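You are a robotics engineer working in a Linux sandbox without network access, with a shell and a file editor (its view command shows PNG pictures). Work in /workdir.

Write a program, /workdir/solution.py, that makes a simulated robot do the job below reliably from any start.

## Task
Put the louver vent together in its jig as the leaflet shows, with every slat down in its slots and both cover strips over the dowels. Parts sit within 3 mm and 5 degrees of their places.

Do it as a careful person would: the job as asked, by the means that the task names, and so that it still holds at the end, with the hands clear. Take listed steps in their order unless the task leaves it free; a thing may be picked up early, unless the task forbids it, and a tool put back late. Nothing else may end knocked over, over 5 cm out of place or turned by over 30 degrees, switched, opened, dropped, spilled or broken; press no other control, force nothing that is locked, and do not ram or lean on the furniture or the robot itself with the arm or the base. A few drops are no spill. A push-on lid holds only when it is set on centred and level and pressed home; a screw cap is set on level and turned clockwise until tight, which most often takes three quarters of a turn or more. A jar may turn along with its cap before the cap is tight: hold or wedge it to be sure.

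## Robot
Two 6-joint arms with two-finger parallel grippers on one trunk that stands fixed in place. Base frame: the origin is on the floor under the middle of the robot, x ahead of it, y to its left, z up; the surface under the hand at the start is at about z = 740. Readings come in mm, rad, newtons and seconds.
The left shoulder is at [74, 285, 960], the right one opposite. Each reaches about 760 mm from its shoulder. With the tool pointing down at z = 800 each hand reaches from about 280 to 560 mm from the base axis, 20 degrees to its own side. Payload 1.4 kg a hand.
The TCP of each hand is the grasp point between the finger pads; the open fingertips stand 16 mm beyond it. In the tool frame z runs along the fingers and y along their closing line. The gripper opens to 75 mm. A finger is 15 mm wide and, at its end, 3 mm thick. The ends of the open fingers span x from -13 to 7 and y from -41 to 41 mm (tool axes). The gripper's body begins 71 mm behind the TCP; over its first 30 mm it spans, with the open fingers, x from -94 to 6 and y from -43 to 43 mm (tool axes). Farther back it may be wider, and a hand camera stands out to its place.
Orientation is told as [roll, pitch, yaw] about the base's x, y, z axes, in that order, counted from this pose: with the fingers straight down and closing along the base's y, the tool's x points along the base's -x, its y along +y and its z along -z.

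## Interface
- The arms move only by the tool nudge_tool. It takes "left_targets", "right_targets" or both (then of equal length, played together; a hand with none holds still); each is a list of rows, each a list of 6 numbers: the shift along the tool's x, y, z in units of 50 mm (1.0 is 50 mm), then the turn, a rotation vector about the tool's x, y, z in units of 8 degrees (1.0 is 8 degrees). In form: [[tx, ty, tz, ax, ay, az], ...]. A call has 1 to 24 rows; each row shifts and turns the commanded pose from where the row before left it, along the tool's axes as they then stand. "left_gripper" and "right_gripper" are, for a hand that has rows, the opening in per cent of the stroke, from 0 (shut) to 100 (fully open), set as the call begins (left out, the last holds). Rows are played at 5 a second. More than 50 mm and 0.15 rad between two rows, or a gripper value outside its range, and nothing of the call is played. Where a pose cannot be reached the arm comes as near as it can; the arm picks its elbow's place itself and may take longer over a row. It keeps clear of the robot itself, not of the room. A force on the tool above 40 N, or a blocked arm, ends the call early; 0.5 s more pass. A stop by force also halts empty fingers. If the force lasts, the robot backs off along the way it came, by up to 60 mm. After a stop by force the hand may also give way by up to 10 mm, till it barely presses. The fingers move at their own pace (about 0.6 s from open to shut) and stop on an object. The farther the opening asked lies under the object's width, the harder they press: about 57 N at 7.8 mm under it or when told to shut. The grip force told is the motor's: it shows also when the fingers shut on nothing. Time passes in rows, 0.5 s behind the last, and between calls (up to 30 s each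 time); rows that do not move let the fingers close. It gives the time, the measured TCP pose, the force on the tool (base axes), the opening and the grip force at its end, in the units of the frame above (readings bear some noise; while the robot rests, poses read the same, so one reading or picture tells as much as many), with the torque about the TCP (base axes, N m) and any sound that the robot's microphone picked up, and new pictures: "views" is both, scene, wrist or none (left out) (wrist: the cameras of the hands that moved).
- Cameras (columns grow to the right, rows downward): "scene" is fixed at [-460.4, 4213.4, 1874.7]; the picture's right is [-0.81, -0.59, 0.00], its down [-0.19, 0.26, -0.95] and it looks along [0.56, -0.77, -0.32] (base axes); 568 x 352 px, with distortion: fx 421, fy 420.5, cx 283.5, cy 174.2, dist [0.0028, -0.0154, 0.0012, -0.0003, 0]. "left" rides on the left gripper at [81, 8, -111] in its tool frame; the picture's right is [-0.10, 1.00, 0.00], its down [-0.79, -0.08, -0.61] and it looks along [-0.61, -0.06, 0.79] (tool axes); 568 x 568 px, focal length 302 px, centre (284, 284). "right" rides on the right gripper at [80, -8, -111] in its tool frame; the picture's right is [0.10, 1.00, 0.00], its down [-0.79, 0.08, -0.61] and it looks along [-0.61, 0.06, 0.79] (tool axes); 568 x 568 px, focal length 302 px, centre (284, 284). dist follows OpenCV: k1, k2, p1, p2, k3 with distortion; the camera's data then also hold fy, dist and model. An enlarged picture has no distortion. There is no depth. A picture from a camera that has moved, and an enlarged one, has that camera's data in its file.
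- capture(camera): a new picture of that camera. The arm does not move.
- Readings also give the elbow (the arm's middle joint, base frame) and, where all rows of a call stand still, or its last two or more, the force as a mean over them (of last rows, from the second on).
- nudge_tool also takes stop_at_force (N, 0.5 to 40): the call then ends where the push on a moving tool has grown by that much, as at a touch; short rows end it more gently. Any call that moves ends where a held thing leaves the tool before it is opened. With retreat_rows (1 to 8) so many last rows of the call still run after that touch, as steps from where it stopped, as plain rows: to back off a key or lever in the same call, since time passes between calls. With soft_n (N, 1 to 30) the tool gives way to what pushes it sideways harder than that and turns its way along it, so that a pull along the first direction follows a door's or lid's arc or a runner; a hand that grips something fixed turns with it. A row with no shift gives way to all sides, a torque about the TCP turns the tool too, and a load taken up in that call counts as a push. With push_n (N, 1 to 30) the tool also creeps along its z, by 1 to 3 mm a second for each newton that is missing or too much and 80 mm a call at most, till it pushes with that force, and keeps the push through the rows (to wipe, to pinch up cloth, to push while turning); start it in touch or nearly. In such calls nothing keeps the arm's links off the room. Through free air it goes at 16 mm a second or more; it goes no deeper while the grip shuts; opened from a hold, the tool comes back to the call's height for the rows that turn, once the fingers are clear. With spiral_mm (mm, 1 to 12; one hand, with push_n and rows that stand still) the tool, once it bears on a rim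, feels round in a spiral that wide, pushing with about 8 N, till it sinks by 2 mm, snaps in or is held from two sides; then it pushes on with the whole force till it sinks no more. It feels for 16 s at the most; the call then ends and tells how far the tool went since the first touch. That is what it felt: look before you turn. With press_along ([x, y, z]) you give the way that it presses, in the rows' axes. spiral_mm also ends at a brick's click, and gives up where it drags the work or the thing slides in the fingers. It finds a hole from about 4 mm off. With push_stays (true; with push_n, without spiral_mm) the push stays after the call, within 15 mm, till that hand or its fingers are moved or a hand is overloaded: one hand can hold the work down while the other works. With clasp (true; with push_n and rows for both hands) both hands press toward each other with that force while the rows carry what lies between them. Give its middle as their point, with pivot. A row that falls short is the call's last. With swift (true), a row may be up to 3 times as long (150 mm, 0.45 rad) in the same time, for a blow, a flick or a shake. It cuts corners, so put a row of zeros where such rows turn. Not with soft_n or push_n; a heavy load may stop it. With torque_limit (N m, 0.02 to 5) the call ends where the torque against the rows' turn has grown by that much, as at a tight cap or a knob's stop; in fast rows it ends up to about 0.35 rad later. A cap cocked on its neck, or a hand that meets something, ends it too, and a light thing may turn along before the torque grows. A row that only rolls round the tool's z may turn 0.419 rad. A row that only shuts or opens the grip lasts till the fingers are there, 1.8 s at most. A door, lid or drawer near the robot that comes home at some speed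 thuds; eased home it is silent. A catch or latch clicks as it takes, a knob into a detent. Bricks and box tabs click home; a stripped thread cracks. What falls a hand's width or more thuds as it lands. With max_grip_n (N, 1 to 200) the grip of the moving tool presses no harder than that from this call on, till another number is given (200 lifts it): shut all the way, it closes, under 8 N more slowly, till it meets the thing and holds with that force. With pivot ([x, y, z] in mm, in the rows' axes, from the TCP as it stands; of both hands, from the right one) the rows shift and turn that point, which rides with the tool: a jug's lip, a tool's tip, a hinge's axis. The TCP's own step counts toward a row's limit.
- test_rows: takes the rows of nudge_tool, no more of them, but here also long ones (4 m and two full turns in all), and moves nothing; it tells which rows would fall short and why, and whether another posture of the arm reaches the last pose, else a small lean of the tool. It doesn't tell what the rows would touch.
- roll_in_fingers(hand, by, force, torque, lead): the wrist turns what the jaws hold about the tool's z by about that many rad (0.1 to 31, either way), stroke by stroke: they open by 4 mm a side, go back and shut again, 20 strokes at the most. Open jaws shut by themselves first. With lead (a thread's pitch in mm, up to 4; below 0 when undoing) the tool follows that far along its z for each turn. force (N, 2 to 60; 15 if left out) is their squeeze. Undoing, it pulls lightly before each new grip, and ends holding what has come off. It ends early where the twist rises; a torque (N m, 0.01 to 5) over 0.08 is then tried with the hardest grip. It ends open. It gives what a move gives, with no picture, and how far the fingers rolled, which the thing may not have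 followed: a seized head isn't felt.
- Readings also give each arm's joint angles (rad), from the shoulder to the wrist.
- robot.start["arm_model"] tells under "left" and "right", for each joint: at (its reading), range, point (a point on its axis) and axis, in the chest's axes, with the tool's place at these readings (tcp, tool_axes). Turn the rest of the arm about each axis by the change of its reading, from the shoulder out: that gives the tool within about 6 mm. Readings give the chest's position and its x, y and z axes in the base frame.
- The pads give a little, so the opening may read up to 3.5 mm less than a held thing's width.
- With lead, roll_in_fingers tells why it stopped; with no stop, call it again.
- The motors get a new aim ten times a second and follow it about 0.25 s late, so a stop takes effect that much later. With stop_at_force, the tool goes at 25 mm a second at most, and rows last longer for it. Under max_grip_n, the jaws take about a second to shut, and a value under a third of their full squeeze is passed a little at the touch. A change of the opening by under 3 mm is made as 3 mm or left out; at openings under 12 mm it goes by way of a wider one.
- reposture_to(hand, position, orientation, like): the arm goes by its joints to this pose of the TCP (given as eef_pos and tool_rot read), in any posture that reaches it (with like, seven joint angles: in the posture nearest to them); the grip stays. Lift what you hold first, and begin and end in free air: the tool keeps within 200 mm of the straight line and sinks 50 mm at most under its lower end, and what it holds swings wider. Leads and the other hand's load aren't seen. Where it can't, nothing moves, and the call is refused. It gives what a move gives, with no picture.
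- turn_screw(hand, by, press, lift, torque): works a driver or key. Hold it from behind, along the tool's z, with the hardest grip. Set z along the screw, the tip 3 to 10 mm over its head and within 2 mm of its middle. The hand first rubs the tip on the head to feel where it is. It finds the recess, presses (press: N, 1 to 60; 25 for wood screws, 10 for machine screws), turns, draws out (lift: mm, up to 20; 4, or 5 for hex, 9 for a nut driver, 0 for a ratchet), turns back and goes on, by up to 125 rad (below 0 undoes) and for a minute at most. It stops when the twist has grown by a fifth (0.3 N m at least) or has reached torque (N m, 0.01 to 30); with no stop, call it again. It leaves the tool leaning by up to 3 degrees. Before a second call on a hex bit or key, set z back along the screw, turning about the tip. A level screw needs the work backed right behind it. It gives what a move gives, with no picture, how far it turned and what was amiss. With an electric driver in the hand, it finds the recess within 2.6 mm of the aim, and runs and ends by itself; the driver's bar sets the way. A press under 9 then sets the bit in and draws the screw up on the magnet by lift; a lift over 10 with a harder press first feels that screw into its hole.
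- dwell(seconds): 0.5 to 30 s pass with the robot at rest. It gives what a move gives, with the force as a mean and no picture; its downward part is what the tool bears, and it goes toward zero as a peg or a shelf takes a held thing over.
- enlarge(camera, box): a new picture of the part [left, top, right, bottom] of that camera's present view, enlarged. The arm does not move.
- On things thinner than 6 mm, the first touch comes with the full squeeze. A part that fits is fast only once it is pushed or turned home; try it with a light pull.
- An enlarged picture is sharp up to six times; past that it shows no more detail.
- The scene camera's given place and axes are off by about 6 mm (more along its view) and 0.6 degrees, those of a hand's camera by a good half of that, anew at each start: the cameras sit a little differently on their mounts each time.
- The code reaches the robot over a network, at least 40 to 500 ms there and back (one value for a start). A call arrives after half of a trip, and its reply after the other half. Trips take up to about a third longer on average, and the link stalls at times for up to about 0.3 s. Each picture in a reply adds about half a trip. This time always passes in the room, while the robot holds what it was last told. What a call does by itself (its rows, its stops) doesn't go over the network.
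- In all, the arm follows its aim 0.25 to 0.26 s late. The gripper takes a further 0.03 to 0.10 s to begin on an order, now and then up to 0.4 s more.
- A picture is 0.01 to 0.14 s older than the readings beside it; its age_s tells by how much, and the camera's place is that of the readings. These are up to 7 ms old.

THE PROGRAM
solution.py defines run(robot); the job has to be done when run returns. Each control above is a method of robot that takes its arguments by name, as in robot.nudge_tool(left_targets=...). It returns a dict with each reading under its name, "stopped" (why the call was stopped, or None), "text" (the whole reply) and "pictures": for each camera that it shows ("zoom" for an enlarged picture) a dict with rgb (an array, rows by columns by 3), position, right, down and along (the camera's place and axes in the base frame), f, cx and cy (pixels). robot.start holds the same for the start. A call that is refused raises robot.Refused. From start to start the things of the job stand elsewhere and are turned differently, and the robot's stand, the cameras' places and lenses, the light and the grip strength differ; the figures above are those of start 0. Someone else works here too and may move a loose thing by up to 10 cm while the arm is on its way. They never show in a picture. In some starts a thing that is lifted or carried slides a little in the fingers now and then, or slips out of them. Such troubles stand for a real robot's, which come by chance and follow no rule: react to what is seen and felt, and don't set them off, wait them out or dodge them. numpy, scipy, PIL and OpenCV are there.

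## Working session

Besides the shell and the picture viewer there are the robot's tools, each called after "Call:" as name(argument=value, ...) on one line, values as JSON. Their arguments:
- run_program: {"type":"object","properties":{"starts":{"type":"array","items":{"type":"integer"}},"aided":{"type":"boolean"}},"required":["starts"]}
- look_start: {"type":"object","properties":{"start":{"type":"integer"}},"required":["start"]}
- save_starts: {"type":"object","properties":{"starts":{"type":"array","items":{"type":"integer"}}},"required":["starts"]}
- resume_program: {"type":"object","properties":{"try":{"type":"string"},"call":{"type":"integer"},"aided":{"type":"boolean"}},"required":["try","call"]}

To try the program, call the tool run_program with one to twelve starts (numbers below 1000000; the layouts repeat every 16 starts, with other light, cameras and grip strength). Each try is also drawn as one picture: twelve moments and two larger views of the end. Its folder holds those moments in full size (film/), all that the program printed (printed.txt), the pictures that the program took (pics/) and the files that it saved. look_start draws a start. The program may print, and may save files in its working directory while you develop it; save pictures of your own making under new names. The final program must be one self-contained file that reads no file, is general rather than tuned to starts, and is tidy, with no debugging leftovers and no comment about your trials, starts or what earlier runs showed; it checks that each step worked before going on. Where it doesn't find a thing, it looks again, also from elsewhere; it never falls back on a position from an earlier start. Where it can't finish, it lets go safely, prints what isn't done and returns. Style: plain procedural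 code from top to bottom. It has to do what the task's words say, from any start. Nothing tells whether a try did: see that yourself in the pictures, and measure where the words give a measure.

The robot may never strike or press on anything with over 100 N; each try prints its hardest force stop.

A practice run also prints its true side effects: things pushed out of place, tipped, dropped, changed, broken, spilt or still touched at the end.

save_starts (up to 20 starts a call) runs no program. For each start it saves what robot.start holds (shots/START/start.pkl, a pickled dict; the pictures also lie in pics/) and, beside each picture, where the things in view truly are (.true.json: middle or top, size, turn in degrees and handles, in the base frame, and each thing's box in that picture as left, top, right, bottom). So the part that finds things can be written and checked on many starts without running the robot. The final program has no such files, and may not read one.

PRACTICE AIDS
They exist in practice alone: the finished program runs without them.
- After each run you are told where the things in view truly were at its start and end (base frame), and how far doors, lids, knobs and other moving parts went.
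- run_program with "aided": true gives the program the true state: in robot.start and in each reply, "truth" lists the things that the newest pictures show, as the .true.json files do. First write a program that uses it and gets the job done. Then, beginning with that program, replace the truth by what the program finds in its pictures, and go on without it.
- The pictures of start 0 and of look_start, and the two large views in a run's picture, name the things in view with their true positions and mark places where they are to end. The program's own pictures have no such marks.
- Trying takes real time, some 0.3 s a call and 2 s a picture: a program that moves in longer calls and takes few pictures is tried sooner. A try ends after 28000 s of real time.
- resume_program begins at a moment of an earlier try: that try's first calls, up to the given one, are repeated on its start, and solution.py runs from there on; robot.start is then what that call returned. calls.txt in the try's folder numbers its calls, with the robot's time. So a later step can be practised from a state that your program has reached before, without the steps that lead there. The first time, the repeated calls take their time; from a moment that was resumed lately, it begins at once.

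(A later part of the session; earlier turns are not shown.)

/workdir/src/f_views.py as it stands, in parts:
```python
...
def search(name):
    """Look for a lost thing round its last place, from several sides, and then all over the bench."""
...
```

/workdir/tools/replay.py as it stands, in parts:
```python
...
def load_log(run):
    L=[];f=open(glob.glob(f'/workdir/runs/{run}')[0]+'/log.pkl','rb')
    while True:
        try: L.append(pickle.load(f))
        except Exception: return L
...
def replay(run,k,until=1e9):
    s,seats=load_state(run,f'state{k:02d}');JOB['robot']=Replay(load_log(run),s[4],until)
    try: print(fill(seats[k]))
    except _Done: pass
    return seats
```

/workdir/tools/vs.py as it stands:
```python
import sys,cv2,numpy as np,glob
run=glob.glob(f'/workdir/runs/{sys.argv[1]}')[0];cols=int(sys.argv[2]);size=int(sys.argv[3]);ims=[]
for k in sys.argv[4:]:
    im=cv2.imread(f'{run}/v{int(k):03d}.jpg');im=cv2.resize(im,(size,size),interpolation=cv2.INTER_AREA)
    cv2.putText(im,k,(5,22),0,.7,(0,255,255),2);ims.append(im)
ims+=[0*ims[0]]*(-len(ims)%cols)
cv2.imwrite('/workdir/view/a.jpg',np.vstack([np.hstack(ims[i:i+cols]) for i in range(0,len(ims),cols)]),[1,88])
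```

View /workdir/view/a.jpg

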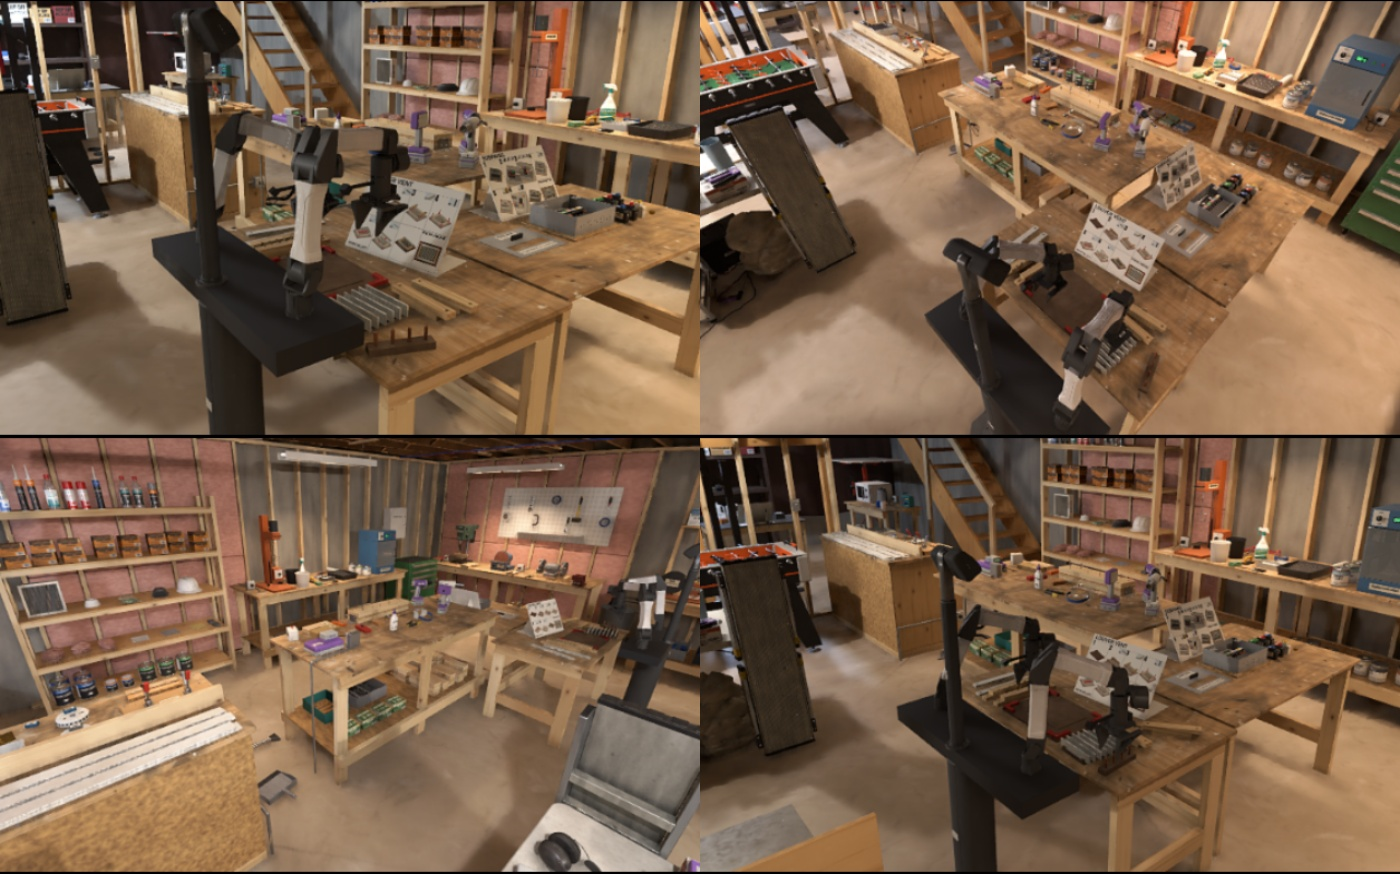

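```bash
cd /workdir; awk -F'[][]' '$2>=425' runs/023_start308/trace.txt | cut -c1-200; cat tools/tm.py; python3 tools/tm.py 023_start308 dowel 400 512 3 | tail -20; cat runs/023_start308/printed.txt
```

```text
[426]   refit dowel 1 True v [96] moved [-0.  -0.  -0.  -0.  -0.1  0.1] tally [20, 22, 5, 6]
[432]   grip r 0 -> 8.4 56.4N
[435] LEG dowel 1 right cost 9.2 tip [16.4  0.   4.4] z [-0.87, 0.0, 0.5] stop [ 482.4 -120.4  920. ] aloft True
[440]   DROP dowel 1 ['glide', 'g', 'settle', 'g'] [ 483.2 -116.1  919.8]
[442] SETBACK in glide : the arm was stopped
[444]   search ['dowel 1']
[452]   find ['dowel 1'] False [] v 97 98
[457]   find ['dowel 1'] False [] v 97 99
[461]   find ['dowel 1'] False [] v 97 100
[465]   park ['left']
[506]   find ['dowel 1'] False [] v 97 113
[509]   park ['left']
[511]   park ['right']
[512] END 5 t=1315 cpu=70 rss=469
# tm.py RUN names lo hi : prints when things of these names truly stood somewhere new
exec(open('tools/dev.py').read()); exec(open('tools/replay.py').read())
import sys
L=load_log(sys.argv[1]);seen={}
pat=sys.argv[2].split(',');lo=int(sys.argv[3]);hi=int(sys.argv[4]);tol=float(sys.argv[5]) if len(sys.argv)>5 else 2.5;n=0
for i,(_,k,q) in enumerate(L):
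    for t in q.get('truth') or []:
        if any(p in t['name'] for p in pat):
            c=np.r_[t.get('centre',t.get('top')),t.get('yaw',0),t.get('tilt',0)];S=seen.setdefault(t['name'],[])
            if not S or np.abs(np.array(S)-c).max(1).min()>tol:
                S.append(c)
                if lo<=i<=hi and n<40: n+=1;print(i,t['name'],c.round().tolist())
400 dowel [610.0, 270.0, 799.0, -90.0, 1.0]
403 dowel [610.0, 270.0, 782.0, -89.0, 2.0]
Stopped: the dowel 1 was not found. Not done: near left dowel, far right dowel, near right dowel, slat 1 from the left, slat 2 from the left, slat 3 from the left, slat 4 from the left, slat 5 from the left, slat 6 from the left, slat 7 from the left, slat 8 from the left, far strip, near strip.
seated 5
```

```bash
cd /workdir; awk -F'[][]' '$2>=395' runs/023_start309/trace.txt | cut -c1-180 | head -90;  python3 tools/tm.py 023_start309 dowel,rail,stile 395 566 3 | tail -30
```

```text
[396]   grip r 0 -> 8.4 55.1N
[399] LEG dowel 4 right cost 3.8 tip [15.4  0.  -2.6] z [-0.87, 0.0, -0.5] lift 0.0 rel 24
[402]   DROP dowel 4 ['glide', 'g', 'settle', 'g'] [559.9 -73.9 835.8]
[404] SETBACK in glide : the arm was stopped
[406]   off [ 3.8 -7.6 57.9  3.2 -6.8 57.9] F 
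[406]   search ['dowel 4']
[413]   find ['dowel 4'] True [('dowel 4', [558.0, -46.0, 793.0], -89)] v 97 98
[415]   off [  1.6  50.7  39.8   1.2  -7.3 -18. ] F 
[415] LEG dowel 4 left cost 18.6 tip [17.8  0.   5.7] z [-0.71, 0.0, 0.71] open 47 askew 0 stop [519.  -38.8 920.7] aloft True
[420]   refit dowel 4 True v [100] moved [-0.1 -1.7  2.  -0.1 -0.1  0.7] tally [32, 44, 0, 0]
[425]   refit dowel 4 True v [102] moved [-1.5  0.2  0.2 -0.1  0.1  0. ] tally [26, 30, 6, 8]
[430]   settle l 3 [ 0.2  0.  -0.6  0.1  0.2 -0.3]
[432]   grip l 0 -> 37.5 54.8N
[435] LEG dowel 4 right cost 10.4 tip [15.5  0.   2.8] z [-0.97, 0.0, 0.26] open 30 askew 0 lift 0.0 rel 26
[440]   refit dowel 4 False v [104] moved [0. 0. 0. 0. 0. 0.] tally [4, 24, 0, 0]
[440] SETBACK in take : the dowel 4 was not where it had been
[441] LEG dowel 4 right cost 10.7 tip [15.5  0.   2.8] z [-0.97, 0.0, 0.26] open 30 askew 0 lift 0.0 rel 26
[445]   refit dowel 4 False v [106] moved [0. 0. 0. 0. 0. 0.] tally [3, 18, 0, 0]
[445] SETBACK in take : the dowel 4 was not where it had been
[446] LEG dowel 4 right cost 10.4 tip [15.5  0.   2.8] z [-0.97, 0.0, 0.26] open 30 askew 0 lift 0.0 rel 26
[450]   refit dowel 4 False v [108] moved [0. 0. 0. 0. 0. 0.] tally [2, 18, 0, 0]
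[450] SETBACK in take : the dowel 4 was not where it had been
[451] LEG dowel 4 right cost 11.9 tip [15.5  0.   2.8] z [-0.97, 0.0, 0.26] open 30 askew 0 lift 0.0 rel 26
[455]   refit dowel 4 False v [110] moved [0. 0. 0. 0. 0. 0.] tally [2, 18, 0, 0]
[455] SETBACK in take : the dowel 4 was not where it had been
[456] LEG dowel 4 right cost 11.1 tip [15.5  0.   2.8] z [-0.97, 0.0, 0.26] open 30 askew 0 lift 0.0 rel 26
[460]   refit dowel 4 False v [112] moved [0. 0. 0. 0. 0. 0.] tally [4, 18, 0, 0]
[460] SETBACK in take : the dowel 4 was not where it had been
[461] LEG dowel 4 right cost 13.9 tip [16.3  0.  -4.2] z [-0.71, 0.0, -0.71] open 30 askew 0 lift 0.0 rel 26
[466]   refit dowel 4 False v [114] moved [0. 0. 0. 0. 0. 0.] tally [3, 30, 1, 8]
[466] SETBACK in take : the dowel 4 was not where it had been
[467] LEG dowel 4 right cost 10.6 tip [15.5  0.   2.8] z [-0.97, 0.0, 0.26] open 30 askew 0 lift 0.0 rel 26
[472]   refit dowel 4 False v [116] moved [0. 0. 0. 0. 0. 0.] tally [4, 26, 0, 0]
[472] SETBACK in take : the dowel 4 was not where it had been
[473] LEG dowel 4 right cost 13.5 tip [15.5  0.   2.8] z [-0.97, 0.0, 0.26] open 30 askew 0 lift 0.0 rel 26
[477]   refit dowel 4 False v [118] moved [0. 0. 0. 0. 0. 0.] tally [5, 30, 0, 0]
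[477] SETBACK in take : the dowel 4 was not where it had been
[478] LEG dowel 4 right cost 13.1 tip [16.3  0.  -4.2] z [-0.71, 0.0, -0.71] open 30 askew 0 lift 0.0 rel 26
[483]   refit dowel 4 False v [120] moved [0. 0. 0. 0. 0. 0.] tally [2, 30, 2, 8]
[483] SETBACK in take : the dowel 4 was not where it had been
[484] LEG dowel 4 right cost 16.9 tip [16.4  0.   4.4] z [-0.87, 0.0, 0.5] open 30 askew 0 lift 0.0 rel 26
[489]   refit dowel 4 False v [122] moved [0. 0. 0. 0. 0. 0.] tally [1, 18, 0, 0]
[489] SETBACK in take : the dowel 4 was not where it had been
[490] LEG dowel 4 right cost 12.8 tip [16.3  0.  -4.2] z [-0.71, 0.0, -0.71] open 30 askew 0 lift 0.0 rel 26
[495]   refit dowel 4 False v [124] moved [0. 0. 0. 0. 0. 0.] tally [3, 30, 3, 8]
[495] SETBACK in take : the dowel 4 was not where it had been
[496] LEG dowel 4 left cost 14.2 tip [17.8  0.   5.7] z [-0.71, 0.0, 0.71] stop [483.7 -22.6 906.8] aloft True
[498]   STOPPED stopped in row 9 (left hand): the held thing left the tool; the commanded pose is now the measured one
[498] SETBACK in go : the arm was stopped
[500]   off [-69.2  73.9 140.5 -65.4  21.3 106.5] F 
[500]   search ['dowel 4']
[508]   find ['dowel 4'] False [] v 125 126
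[512]   find ['dowel 4'] False [] v 125 127
[517]   find ['dowel 4'] False [] v 125 128
[518]   park ['left']
[560]   find ['dowel 4'] False [] v 125 141
[563]   park ['left']
[565]   park ['right']
[566] END 6 t=1561 cpu=70 rss=476
432 short rail [459.0, -79.0, 771.0, -180.0, 0.0]
433 short rail [459.0, 220.0, 776.0, 0.0, 3.0]
433 short rail [459.0, -79.0, 778.0, 180.0, 3.0]
433 dowel [560.0, 220.0, 791.0, -30.0, 177.0]
434 short rail [458.0, 220.0, 786.0, 0.0, 9.0]
434 slotted stile [558.0, 71.0, 811.0, -91.0, 6.0]
434 short rail [453.0, -79.0, 805.0, -179.0, 16.0]
434 dowel [558.0, 220.0, 806.0, -30.0, 172.0]
434 dowel [357.0, 221.0, 785.0, 45.0, 172.0]
461 dowel [559.0, 220.0, 802.0, -30.0, 172.0]
497 short rail [458.0, 222.0, 779.0, 1.0, 14.0]
497 slotted stile [556.0, 79.0, 827.0, -91.0, 21.0]
497 short rail [443.0, -72.0, 828.0, -174.0, 31.0]
497 dowel [558.0, 224.0, 790.0, -24.0, 161.0]
498 slotted stile [563.0, 67.0, 779.0, -89.0, 4.0]
498 short rail [444.0, -73.0, 796.0, -167.0, 4.0]
498 dowel [560.0, 217.0, 781.0, -25.0, 174.0]
```

```bash
cd /workdir; python3 tools/vs.py 023_start308 2 760 97 98 99 100; cat > /tmp/a5.py <<'E'
exec(open('tools/dev.py').read()); exec(open('tools/replay.py').read())
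L=load_log('023_start308')
for i in range(438,len(L)):
    tr=[(np.round(t.get('centre',t.get('top'))).tolist(),round(t.get('tilt',0))) for t in L[i][2].get('truth') or [] if 'dowel' in t['name'] and 'block' not in t['name']]
    if L[i][0] in('capture',): print(i,tr)
E
python3 /tmp/a5.py
```

```text
448 [([610.0, 270.0, 781.0], 1), ([403.0, -334.0, 774.0], 0)]
452 [([610.0, 270.0, 781.0], 1), ([403.0, -334.0, 774.0], 0)]
457 [([610.0, 270.0, 781.0], 1), ([403.0, -334.0, 774.0], 0)]
461 [([610.0, 270.0, 781.0], 1), ([403.0, -334.0, 774.0], 0)]
465 [([610.0, 270.0, 781.0], 1), ([403.0, -334.0, 774.0], 0)]
470 [([610.0, 270.0, 781.0], 1), ([403.0, -334.0, 774.0], 0)]
473 [([610.0, 270.0, 781.0], 1), ([403.0, -334.0, 774.0], 0)]
476 [([610.0, 270.0, 781.0], 1), ([403.0, -334.0, 774.0], 0)]
479 [([610.0, 270.0, 781.0], 1), ([403.0, -334.0, 774.0], 0)]
482 [([610.0, 270.0, 781.0], 1), ([403.0, -334.0, 774.0], 0)]
486 [([610.0, 270.0, 781.0], 1), ([403.0, -334.0, 774.0], 0)]
489 [([610.0, 270.0, 781.0], 1), ([403.0, -334.0, 774.0], 0)]
492 [([610.0, 270.0, 781.0], 1), ([403.0, -334.0, 774.0], 0)]
496 [([610.0, 270.0, 781.0], 1), ([403.0, -334.0, 774.0], 0)]
500 [([610.0, 270.0, 781.0], 1), ([403.0, -334.0, 774.0], 0)]
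503 [([610.0, 270.0, 781.0], 1), ([403.0, -334.0, 774.0], 0)]
506 [([610.0, 270.0, 781.0], 1), ([403.0, -334.0, 774.0], 0)]
```

View /workdir/view/a.jpg

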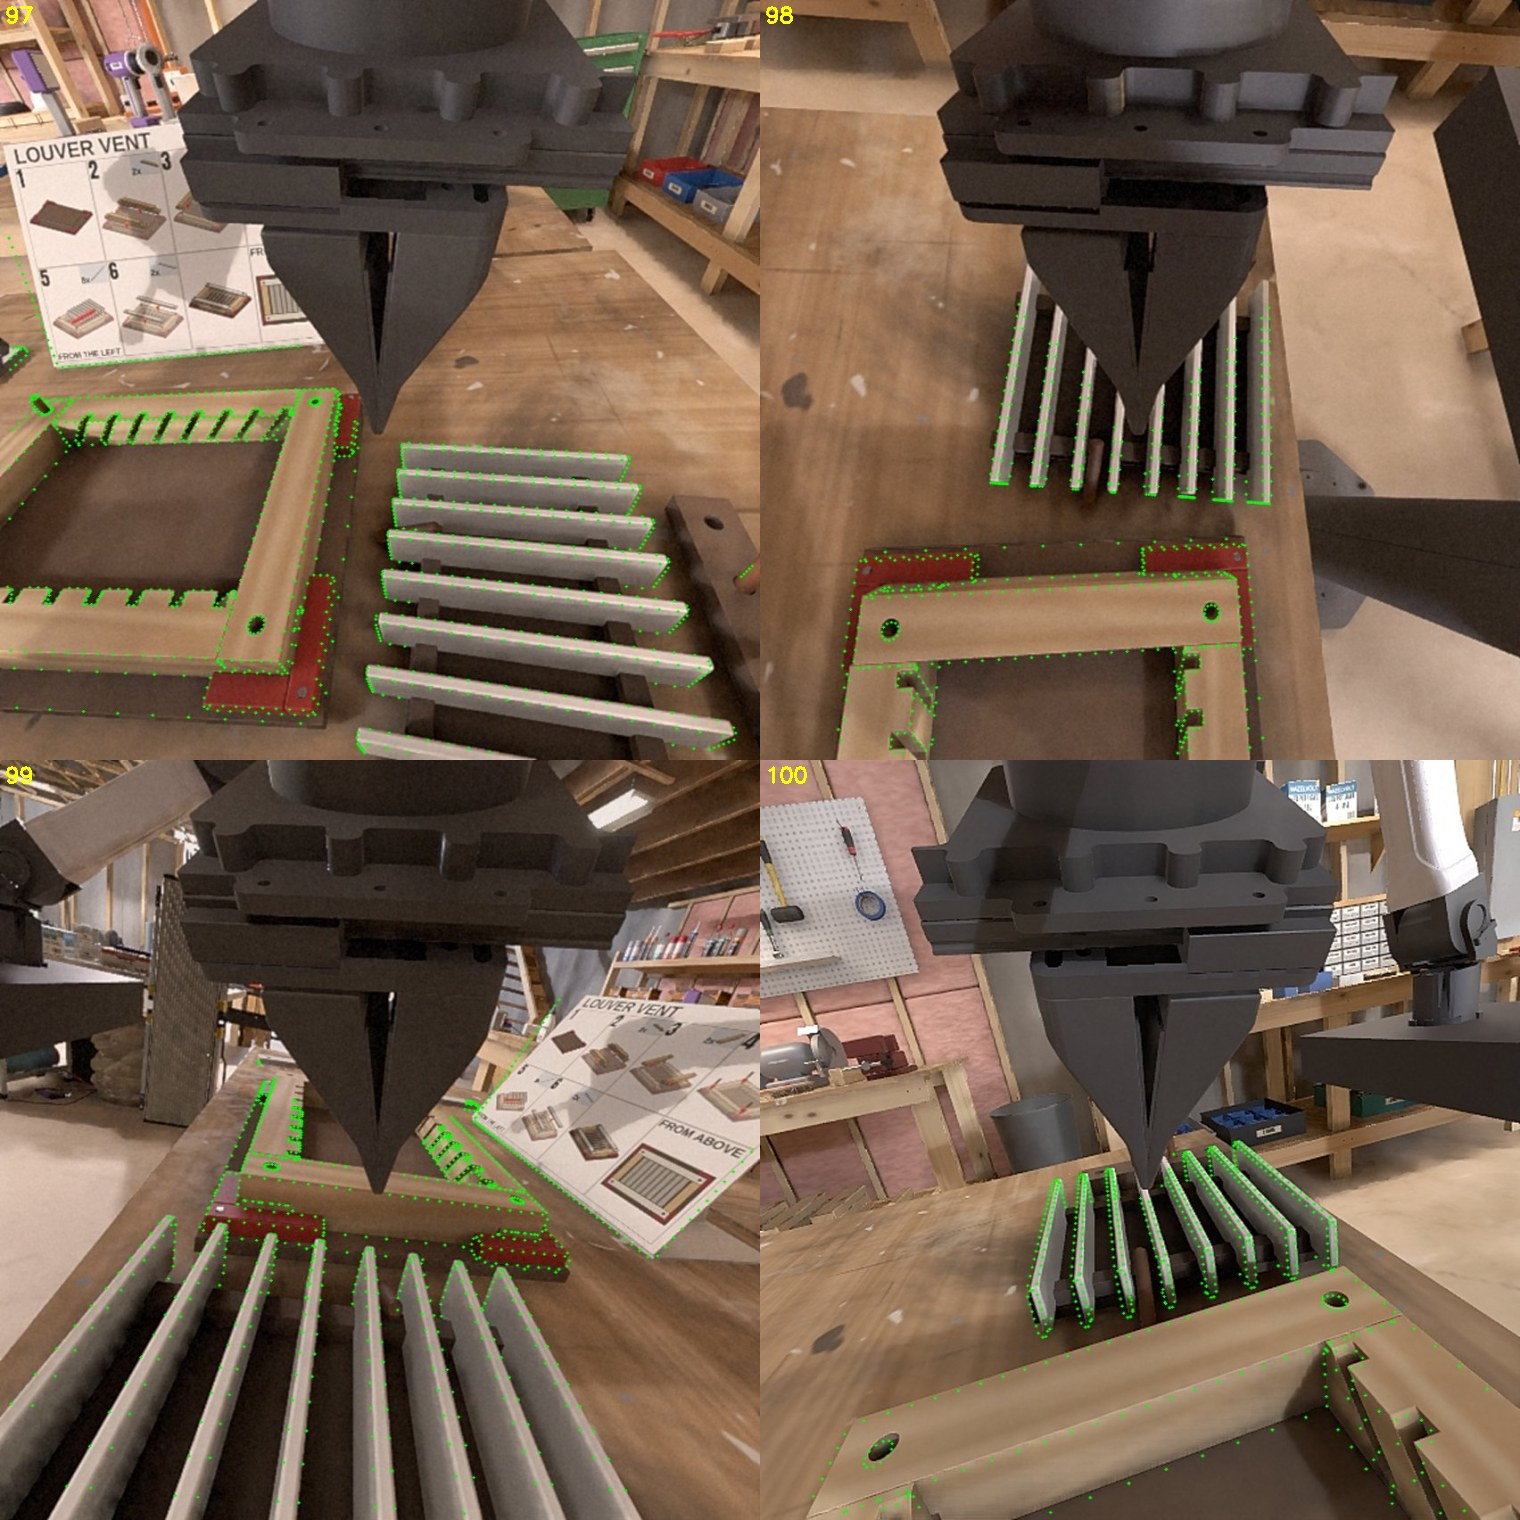

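```bash
cd /workdir; grep -n "SETBACK\|DROP\|LEG\|SEAT\|find\|search" runs/023_start311/trace.txt | tail -42 | cut -d: -f2- | cut -c1-190; python3 tools/tm.py 023_start311 slat 1230 1410 4 | grep -v comb | tail -20
```

```text
[1119]   search ['slat 4']
[1126]   find ['slat 4'] True [('slat 4', [354.0, 93.0, 791.0], -11)] v 256 257
[1128] LEG slat 4 right cost 0.3 tip [-12.1   0.    6. ] z [0.0, 0.0, -1.0] open 26 askew 0 lift 1.5 rel 22
[1144] LEG slat 4 right cost 0.0 tip [-12.1   0.    6. ] z [0.0, 0.0, -1.0] lift 1.5 rel 21
[1171] SEAT 13 slat 6 from the left t=2556 cpu=181
[1172] LEG slat 3 right cost 0.1 tip [-12.1   0.    6. ] z [0.0, 0.0, -1.0] open 26 askew 0 lift 1.5 rel 22
[1183] LEG slat 3 right cost 0.0 tip [-12.1   0.    6. ] z [0.0, 0.0, -1.0] lift 1.5 rel 21
[1210] SEAT 14 slat 7 from the left t=2630 cpu=185
[1211] LEG slat 2 right cost 0.3 tip [-0.7  0.   7.5] z [0.21, 0.0, -0.98] open 26 askew 0 lift 1.5 rel 22
[1229] LEG slat 2 right cost 0.0 tip [-0.7  0.   7.5] z [0.21, 0.0, -0.98] lift 1.5 rel 21
[1230]   DROP slat 2 ['go', 'g', 'put_in', 'g'] [339.8 -28.  873.9]
[1232] SETBACK in go : the arm was stopped
[1234]   search ['slat 2']
[1242]   find ['slat 2'] True [('slat 2', [329.0, -1.0, 793.0], 40)] v 287 288
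[1244] LEG slat 2 left cost 12.3 tip [33.4  1.8 -0. ] z [0.0, 1.0, -0.0] open 56 askew 0 stop [404.1  41.6 916.8] aloft True
[1255] LEG slat 2 left cost 6.5 tip [33.4  1.8 -0. ] z [0.0, 1.0, -0.0] lift 26.0 rel 44
[1289] SEAT 15 slat 8 from the left t=2775 cpu=196
[1290] LEG slat 1 right cost 6.5 tip [10.7  0.   6. ] z [0.0, 0.0, -1.0] open 26 askew 0 lift 26.0 rel 15
[1305] LEG slat 1 right cost 5.1 tip [10.7  0.   6. ] z [0.0, 0.0, -1.0] lift 26.0 rel 14
[1308]   DROP slat 1 ['go', 'g', 'go', 'g'] [ 266.5 -107.6  843.7]
[1310] SETBACK in go : the arm was stopped
[1312]   search ['slat 1']
[1320]   find ['slat 1'] True [('slat 1', [283.0, -131.0, 762.0], -133)] v 308 309
[1322] LEG slat 1 left cost 17.9 tip [33.4  1.8 -0. ] z [0.0, 1.0, -0.0] open 56 askew 0 stop [ 347.2 -122.7  902.5] aloft True
[1336] LEG slat 1 left cost 14.2 tip [33.4  1.8 -0. ] z [0.0, 1.0, -0.0] stop [294.2 -81.  859.6] aloft True
[1340] LEG slat 1 right cost 10.6 tip [-12.    0.    7.5] z [0.21, 0.0, -0.98] open 26 askew 0 lift 26.0 rel 15
[1351] LEG slat 1 right cost 5.0 tip [-12.    0.    7.5] z [0.21, 0.0, -0.98] lift 26.0 rel 14
[1389] SETBACK in check_seat : the slat 1 lies beside its seat
[1390] SETBACK in next_leg : no way to take it was found
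[1391] SETBACK in next_leg : no way to take it was found
[1392] SETBACK in next_leg : no way to take it was found
[1393] SETBACK in next_leg : no way to take it was found
[1394] SETBACK in next_leg : no way to take it was found
[1395] SETBACK in next_leg : no way to take it was found
[1396] SETBACK in next_leg : no way to take it was found
[1397] SETBACK in next_leg : no way to take it was found
[1398] SETBACK in next_leg : no way to take it was found
[1399] SETBACK in next_leg : no way to take it was found
[1400] SETBACK in next_leg : no way to take it was found
[1401] SETBACK in next_leg : no way to take it was found
[1402] SETBACK in next_leg : no way to take it was found
[1403] SETBACK in next_leg : no way to take it was found
1276 louver slat [360.0, 28.0, 791.0, 86.0, 133.0]
1277 louver slat [361.0, 24.0, 788.0, 63.0, 132.0]
1303 louver slat [210.0, -197.0, 794.0, -151.0, 90.0]
1304 louver slat [209.0, -198.0, 834.0, -172.0, 90.0]
1306 louver slat [210.0, -198.0, 834.0, -166.0, 90.0]
1308 louver slat [271.0, -107.0, 845.0, -90.0, 78.0]
1309 louver slat [289.0, -130.0, 762.0, -43.0, 5.0]
1334 louver slat [287.0, -127.0, 789.0, -42.0, 5.0]
1335 louver slat [286.0, -127.0, 826.0, -42.0, 5.0]
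1337 louver slat [297.0, -78.0, 857.0, -98.0, 47.0]
1349 louver slat [300.0, -77.0, 860.0, -98.0, 40.0]
1354 louver slat [365.0, -13.0, 833.0, -89.0, 49.0]
1356 louver slat [364.0, -15.0, 828.0, -89.0, 50.0]
1362 louver slat [364.0, -11.0, 820.0, -97.0, 50.0]
1362 louver slat [360.0, 19.0, 785.0, 61.0, 132.0]
1366 louver slat [367.0, 1.0, 814.0, -94.0, 48.0]
1367 louver slat [367.0, 8.0, 810.0, -92.0, 47.0]
1369 louver slat [361.0, 13.0, 806.0, -90.0, 47.0]
1376 louver slat [362.0, 12.0, 803.0, -90.0, 7.0]
1377 louver slat [363.0, 23.0, 797.0, -87.0, 20.0]
```

```bash
cd /workdir; awk -F'[][]' '$2>=1244 && $2<=1290' runs/023_start311/trace.txt | cut -c1-200; grep -n "SEAT 15\|SEAT 16" runs/023_start318/trace.txt
```

```text
[1244]   off [ -4.6 -64.2  82.9 -48.2  23.2   2.8] F 
[1244] LEG slat 2 left cost 12.3 tip [33.4  1.8 -0. ] z [0.0, 1.0, -0.0] open 56 askew 0 stop [404.1  41.6 916.8] aloft True
[1249]   refit slat 2 True v [290] moved [-3.2 -0.9 -0.4 -0.2 -0.1 -0.9] tally [31, 33, 5, 6]
[1250]   settle l 1 [ 0.  -0.  -1.4  0.1 -0.4  0.1]
[1252]   grip l 0 -> 35.0 50.7N
[1255] LEG slat 2 left cost 6.5 tip [33.4  1.8 -0. ] z [0.0, 1.0, -0.0] lift 26.0 rel 44
[1257]   settle l 1 [-1.2  0.1  0.5 -0.  -0.  -0.3]
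[1263]   refit slat 2 True v [292, 293] moved [ 3.4 -0.3  0.   0.2 -0.1  0.8] tally [39, 49, 2, 4] [17, 19, 5, 6]
[1266]   settle l 3 [-0.6 -0.1 -0.1  0.   0.   0.2]
[1268]   off [-0.1 -0.7 -0.4 -0.1 -0.6  0.1] F [0.7, -0.1, -0.9]
[1269]   off [-0.4 -0.5  0.5 -0.4 -0.   0.2] F [-0.2, 0.7, -0.4]
[1275]   refit slat 2 True v [295, 296] moved [-0.2 -0.2  0.2  0.3 -0.   0.1] tally [38, 57, 1, 2] [17, 19, 3, 4]
[1275]   off [ 0.1  0.7  0.2  0.1  0.1 -0.4] F [-0.5, -0.2, -0.4]
[1276]   grip l 44 -> 43.8 0.1N
[1282]   refit slat 2 True v [298, 299] moved [-2.2 -4.5 22.9 -1.2  1.  -4.6] tally [41, 65, 0, 2] [4, 36, 0, 0]
[1282]   off [ -1.9   3.   24.4  -2.6 -11.9  21.3] F 
[1289]   refit slat 2 True v [301, 303] moved [-0.  -1.3 -0.7  0.7  0.1 -0.7] tally [36, 50, 1, 2] [3, 26, 0, 0]
[1289]   off [-0.  -0.2 -0.6 -0.  -2.4 -0.8] F 
[1289] SEAT 15 slat 8 from the left t=2775 cpu=196
[1290] LEG slat 1 right cost 6.5 tip [10.7  0.   6. ] z [0.0, 0.0, -1.0] open 26 askew 0 lift 26.0 rel 15
366:[930] SEAT 15 slat 8 from the left t=2171 cpu=125
401:[1023] SEAT 16 far strip t=2336 cpu=146
```

```bash
cd /workdir; python3 tools/vs.py 023_start311 3 520 295 296 298 299 301 303; awk -F'[][]' '$2>=955 && $2<=1023' runs/023_start318/trace.txt | cut -c1-200
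```

```text
[961]   find ['slat 1'] False [] v 232 233
[965]   find ['slat 1'] True [('slat 1', [248.0, -219.0, 762.0], -107)] v 232 234
[967]   off [ -40.3 -212.9  163.8 -169.8  -79.1   51. ] F 
[967] LEG slat 1 left cost 14.2 tip [-57.5   0.3  -0. ] z [0.21, 0.98, -0.0] open 73 askew 8 lift 26.0 rel 45
[967]   park ['right']
[974]   refit slat 1 True v [236] moved [ 1.1  0.9 -0.   2.6  0.1  0.8] tally [38, 42, 15, 18]
[976]   settle l 2 [ 0.4  0.8 -1.   0.1  0.   0.2]
[978]   grip l 0 -> 34.7 57.9N
[981] LEG slat 1 left cost 7.2 tip [-57.5   0.3  -0. ] z [0.21, 0.98, -0.0] lift 26.0 rel 44
[984]   settle l 1 [ 0.9  0.7  0.4 -0.3  0.1 -0.3]
[991]   refit slat 1 True v [238, 239] moved [-0.7 -0.8 -0.1 -1.1 -0.  -0.3] tally [38, 66, 1, 6] [25, 34, 4, 12]
[997]   refit slat 1 True v [241, 242] moved [ 0.5  0.2 -0.1 -0.5  0.  -0.3] tally [24, 50, 0, 6] [25, 34, 4, 12]
[1003]   refit slat 1 True v [244, 245] moved [-2.  -1.5 -0.1 -2.7 -0.   0.7] tally [37, 54, 12, 18] [25, 35, 3, 12]
[1005]   settle l 2 [-0.6 -0.7 -0.4 -0.1 -0.1 -0.1]
[1007]   off [ 0.9 -0.2  0.4  0.9 -0.3  0.7] F [0.1, 0.5, -0.1]
[1008]   off [0.5 0.1 1.1 0.5 0.3 1.2] F [-0.1, -0.3, 0.8]
[1015]   refit slat 1 True v [247, 249] moved [-0.2 -0.1  0.  -0.3 -0.1 -0.1] tally [31, 35, 6, 15] [22, 28, 3, 9]
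[1015]   off [0.8 0.3 0.9 0.8 1.  0.5] F [0.3, 0.0, -0.1]
[1016]   grip l 44 -> 43.7 0.4N
[1023]   refit slat 1 True v [251, 253] moved [-0.7 -0.5 -1.2  0.2  0.1  0.1] tally [20, 34, 0, 1] [4, 18, 0, 0]
[1023]   off [-0.7 -0.7 -1.  -0.7 -0.3 -1.4] F 
[1023] SEAT 16 far strip t=2336 cpu=146
```

View /workdir/view/a.jpg

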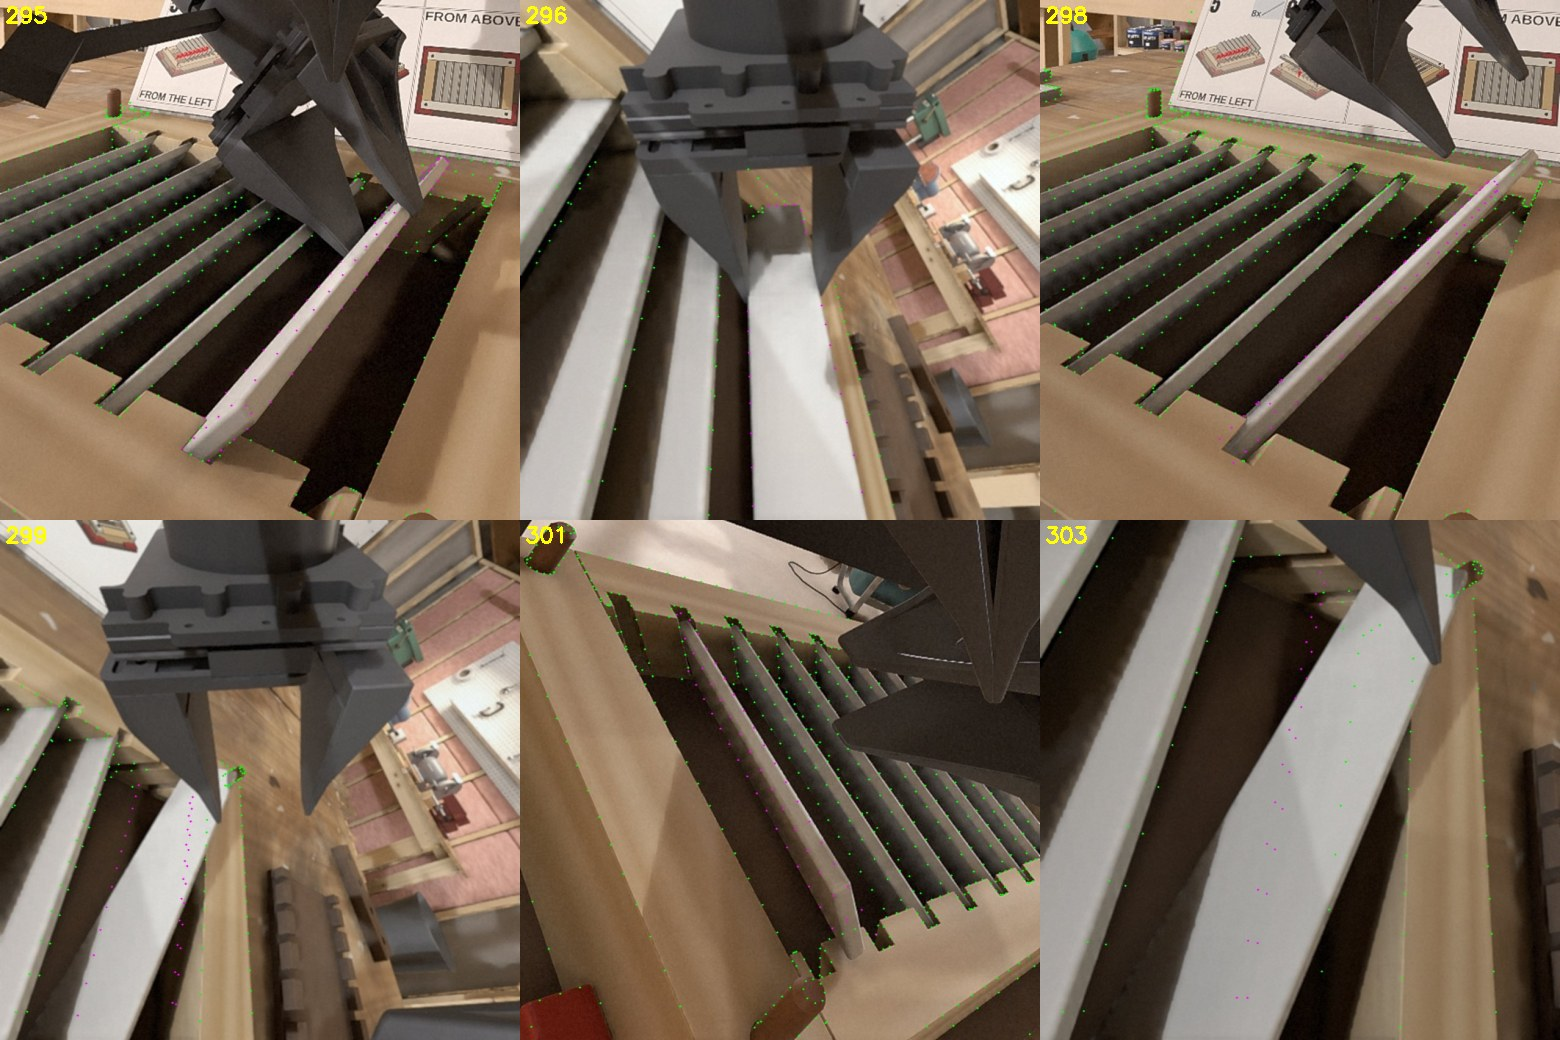

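```bash
cd /workdir; cat > /tmp/a6.py <<'E'
import glob,re,numpy as np
rows=[]
for f in sorted(glob.glob('runs/02[1-3]_*/trace.txt')):
    L=open(f).read().split('\n')
    for i,l in enumerate(L):
        m=re.search(r'\[(\d+)\]   refit (.*) True v .* tally (.*)',l)
        if not m: continue
        T=np.array([eval(x) for x in re.findall(r'\[[^\]]*\]',m[3])]);
        if len(T)<2: continue
        ok=T[:,1]>=12
        if not ok.any(): continue
        s=(T[ok,0]/T[ok,1]).min();seated=any('SEAT' in x or 'END' in x for x in L[i+1:i+3])
        rows.append((s,seated,f[5:17],m[1],m[2],T.tolist()))
for seated in (True,False):
    R=sorted(r for r in rows if r[1]==seated);print(seated,len(R),np.percentile([r[0] for r in R],[1,3,10,50]).round(2))
    for r in R[:22]: print('  ',round(r[0],2),*r[2:])
E
python3 /tmp/a6.py; grep -n "SETBACK\|DROP\|LEG\|SEAT\|find\|search" runs/023_start319/trace.txt | tail -48 | cut -d: -f2- | cut -c1-170
```

```text
True 389 [0.55 0.6  0.65 0.74]
   0.09 023_start319 1407 slat 6 [[26, 49, 2, 4], [2, 22, 0, 0]]
   0.12 023_start311 1289 slat 2 [[36, 50, 1, 2], [3, 26, 0, 0]]
   0.22 023_start318 1023 slat 1 [[20, 34, 0, 1], [4, 18, 0, 0]]
   0.4 021_start109 1277 slat 4 [[28, 50, 0, 2], [21, 52, 0, 0]]
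   0.57 021_start97/ 77 far stile [[116, 203, 38, 48], [69, 98, 9, 14]]
   0.58 021_start106 120 far stile [[115, 199, 35, 49], [103, 168, 6, 9]]
   0.58 023_start314 122 far stile [[140, 185, 41, 46], [78, 134, 1, 2]]
   0.58 021_start97/ 502 dowel 1 [[7, 12, 4, 6], [16, 23, 0, 0]]
   0.59 022_start223 78 far stile [[117, 199, 39, 49], [79, 103, 10, 17]]
   0.59 021_start97/ 1297 strip 1 [[54, 91, 18, 22], [37, 42, 7, 8]]
   0.59 023_start306 934 slat 5 [[31, 33, 0, 0], [22, 37, 0, 0]]
   0.6 021_start109 802 slat 7 [[30, 47, 0, 0], [28, 47, 1, 2]]
   0.6 022_start212 697 slat 1 [[30, 33, 2, 2], [34, 57, 0, 0]]
   0.6 022_start221 250 rail 1 [[39, 65, 17, 22], [48, 54, 2, 2]]
   0.61 022_start214 746 slat 7 [[15, 16, 0, 0], [23, 38, 0, 0]]
   0.61 022_start217 778 strip 1 [[54, 89, 19, 22], [49, 54, 0, 0]]
   0.62 021_start97/ 355 rail 1 [[42, 68, 19, 22], [43, 55, 11, 15]]
   0.62 022_start218 747 slat 3 [[25, 33, 0, 0], [21, 34, 0, 0]]
   0.62 022_start217 652 slat 6 [[31, 32, 0, 0], [18, 29, 4, 4]]
   0.62 023_start306 1050 slat 3 [[28, 32, 0, 0], [18, 29, 1, 1]]
   0.62 022_start214 592 slat 3 [[30, 33, 0, 0], [23, 37, 0, 0]]
   0.62 022_start214 633 slat 4 [[31, 32, 0, 0], [23, 37, 0, 0]]
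False 662 [0.17 0.3  0.59 0.74]
   0.03 023_start311 829 slat 7 [[46, 55, 8, 15], [1, 36, 0, 9]]
   0.06 021_start111 1351 slat 6 [[45, 57, 3, 6], [2, 35, 2, 10]]
   0.08 021_start108 752 slat 4 [[36, 51, 5, 10], [3, 38, 0, 0]]
   0.1 023_start319 792 dowel 1 [[2, 20, 4, 6], [12, 15, 0, 0]]
   0.11 023_start311 1282 slat 2 [[41, 65, 0, 2], [4, 36, 0, 0]]
   0.15 021_start109 991 slat 4 [[6, 41, 7, 22], [20, 23, 2, 4]]
   0.16 021_start109 1022 slat 4 [[6, 37, 1, 16], [18, 22, 3, 4]]
   0.17 021_start109 1016 slat 4 [[10, 58, 2, 12], [19, 22, 3, 4]]
   0.2 021_start109 1074 slat 4 [[7, 35, 3, 24], [17, 26, 0, 2]]
   0.21 021_start109 1068 slat 4 [[8, 39, 3, 24], [19, 29, 0, 2]]
   0.21 021_start97/ 397 dowel 1 [[12, 14, 3, 3], [4, 19, 2, 4]]
   0.21 021_start109 984 slat 4 [[11, 52, 2, 15], [24, 32, 2, 4]]
   0.22 021_start108 760 slat 4 [[35, 57, 0, 4], [8, 37, 0, 0]]
   0.22 021_start109 1221 slat 4 [[7, 32, 5, 16], [22, 35, 2, 2]]
   0.22 023_start319 193 near stile [[20, 38, 14, 21], [13, 58, 0, 0]]
   0.24 023_start319 203 near stile [[74, 142, 8, 26], [11, 46, 0, 0]]
   0.25 021_start109 1081 slat 4 [[3, 12, 3, 10], [22, 33, 1, 4]]
   0.26 021_start109 158 near stile [[92, 127, 29, 39], [17, 65, 0, 0]]
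   0.27 021_start109 153 near stile [[92, 126, 31, 46], [17, 64, 0, 0]]
   0.29 023_start319 312 near stile [[20, 32, 5, 20], [16, 56, 0, 0]]
   0.3 021_start109 1233 slat 4 [[10, 33, 1, 2], [21, 35, 1, 2]]
   0.33 021_start100 228 rail 1 [[28, 84, 10, 21], [41, 60, 5, 13]]
[1344] LEG slat 6 right cost 0.0 tip [-12.1   0.    6. ] z [0.0, 0.0, -1.0] lift 1.5 rel 21
[1346]   DROP slat 6 ['go', 'g', 'put_in', 'g'] [353.8  45.5 827.6]
[1348] SETBACK in go : the arm was stopped
[1350]   search ['slat 6']
[1357]   find ['slat 6'] True [('slat 6', [355.0, 34.0, 792.0], -179)] v 326 327
[1359] LEG slat 6 left cost 12.5 tip [-34.8   0.3  -0. ] z [0.21, 0.98, -0.0] open 56 askew 0 stop [409.5 -78.1 890.1] aloft True
[1373] LEG slat 6 left cost 6.7 tip [-34.8   0.3  -0. ] z [0.21, 0.98, -0.0] lift 26.0 rel 44
[1407] SEAT 14 slat 7 from the left t=3329 cpu=238
[1408] LEG slat 7 right cost 0.3 tip [-0.7  0.   7.5] z [0.21, 0.0, -0.98] open 26 askew 0 lift 1.5 rel 22
[1425] LEG slat 7 right cost 0.0 tip [-0.7  0.   7.5] z [0.21, 0.0, -0.98] lift 1.5 rel 21
[1428]   DROP slat 7 ['go', 'g', 'go', 'g'] [337.  -13.6 862.9]
[1430] SETBACK in go : the arm was stopped
[1432]   search ['slat 7']
[1439]   find ['slat 7'] False [] v 347 348
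[1444]   find ['slat 7'] True [('slat 7', [334.0, 28.0, 778.0], 14)] v 347 349
[1446] LEG slat 7 left cost 14.6 tip [-23.4   1.8  -0. ] z [0.0, 1.0, -0.0] open 49 askew 0 stop [330.  135.3 885.6] aloft True
[1465] LEG slat 7 left cost 10.2 tip [-23.4   1.8  -0. ] z [0.0, 1.0, -0.0] stop [346.1  66.4 894.2] aloft True
[1471] LEG slat 7 left cost 6.3 tip [-23.4   1.8  -0. ] z [0.0, 1.0, -0.0] lift 26.0 rel 43
[1472] SETBACK in go : the arm was stopped
[1473] LEG slat 7 left cost 4.0 tip [-23.4   1.8  -0. ] z [0.0, 1.0, -0.0] lift 26.0 rel 20
[1478] SETBACK in settle : the hand did not get to its place
[1479] LEG slat 7 left cost 7.0 tip [-23.4   1.8  -0. ] z [0.0, 1.0, -0.0] lift 26.0 rel 20
[1484] SETBACK in settle : the hand did not get to its place
[1485] LEG slat 7 left cost 9.8 tip [-23.4   1.8  -0. ] z [0.0, 1.0, -0.0] stop [343.5  -1.  878.7] aloft True
[1490] LEG slat 7 right cost 6.8 tip [33.4  0.   8.8] z [0.41, 0.0, -0.91] open 26 askew 0 lift 1.5 rel 22
[1495] SETBACK in take : the slat 7 was not where it had been
[1496] LEG slat 7 right cost 6.6 tip [33.4  0.   8.8] z [0.41, 0.0, -0.91] open 26 askew 0 lift 1.5 rel 22
[1500] SETBACK in take : the slat 7 was not where it had been
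[1501] LEG slat 7 right cost 7.1 tip [33.4  0.   8.8] z [0.41, 0.0, -0.91] open 26 askew 0 lift 1.5 rel 22
[1505] SETBACK in take : the slat 7 was not where it had been
[1506] LEG slat 7 right cost 7.4 tip [-12.    0.    7.5] z [0.21, 0.0, -0.98] open 26 askew 0 lift 1.5 rel 22
[1511] SETBACK in take : the slat 7 was not where it had been
[1512] LEG slat 7 right cost 6.0 tip [22.1  0.   8.8] z [0.41, 0.0, -0.91] open 26 askew 0 lift 1.5 rel 22
[1517] SETBACK in take : the slat 7 was not where it had been
[1518] LEG slat 7 right cost 6.9 tip [44.8  0.   8.8] z [0.41, 0.0, -0.91] open 26 askew 0 lift 1.5 rel 22
[1522] SETBACK in take : the slat 7 was not where it had been
[1523] LEG slat 7 right cost 7.0 tip [44.8  0.   8.8] z [0.41, 0.0, -0.91] open 26 askew 0 lift 1.5 rel 22
[1527] SETBACK in take : the slat 7 was not where it had been
[1528] LEG slat 7 right cost 6.5 tip [22.   0.   7.5] z [0.21, 0.0, -0.98] open 26 askew 0 lift 10.0 rel 22
[1532] SETBACK in take : the slat 7 was not where it had been
[1533] LEG slat 7 right cost 6.8 tip [10.7  0.   7.5] z [0.21, 0.0, -0.98] open 19 askew 0 lift 1.5 rel 22
[1537] SETBACK in take : the slat 7 was not where it had been
[1538] LEG slat 7 right cost 6.8 tip [-12.    0.    7.5] z [0.21, 0.0, -0.98] open 26 askew 0 lift 1.5 rel 22
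[1543] SETBACK in take : the slat 7 was not where it had been
[1544] LEG slat 7 right cost 6.6 tip [22.   0.   7.5] z [0.21, 0.0, -0.98] open 26 askew 0 lift 10.0 rel 22
[1549] SETBACK in take : the slat 7 was not where it had been
[1550] LEG slat 7 right cost 6.6 tip [-34.8   0.    6. ] z [0.0, 0.0, -1.0] open 26 askew 0 lift 1.5 rel 22
[1555] SETBACK in take : the slat 7 was not where it had been
```

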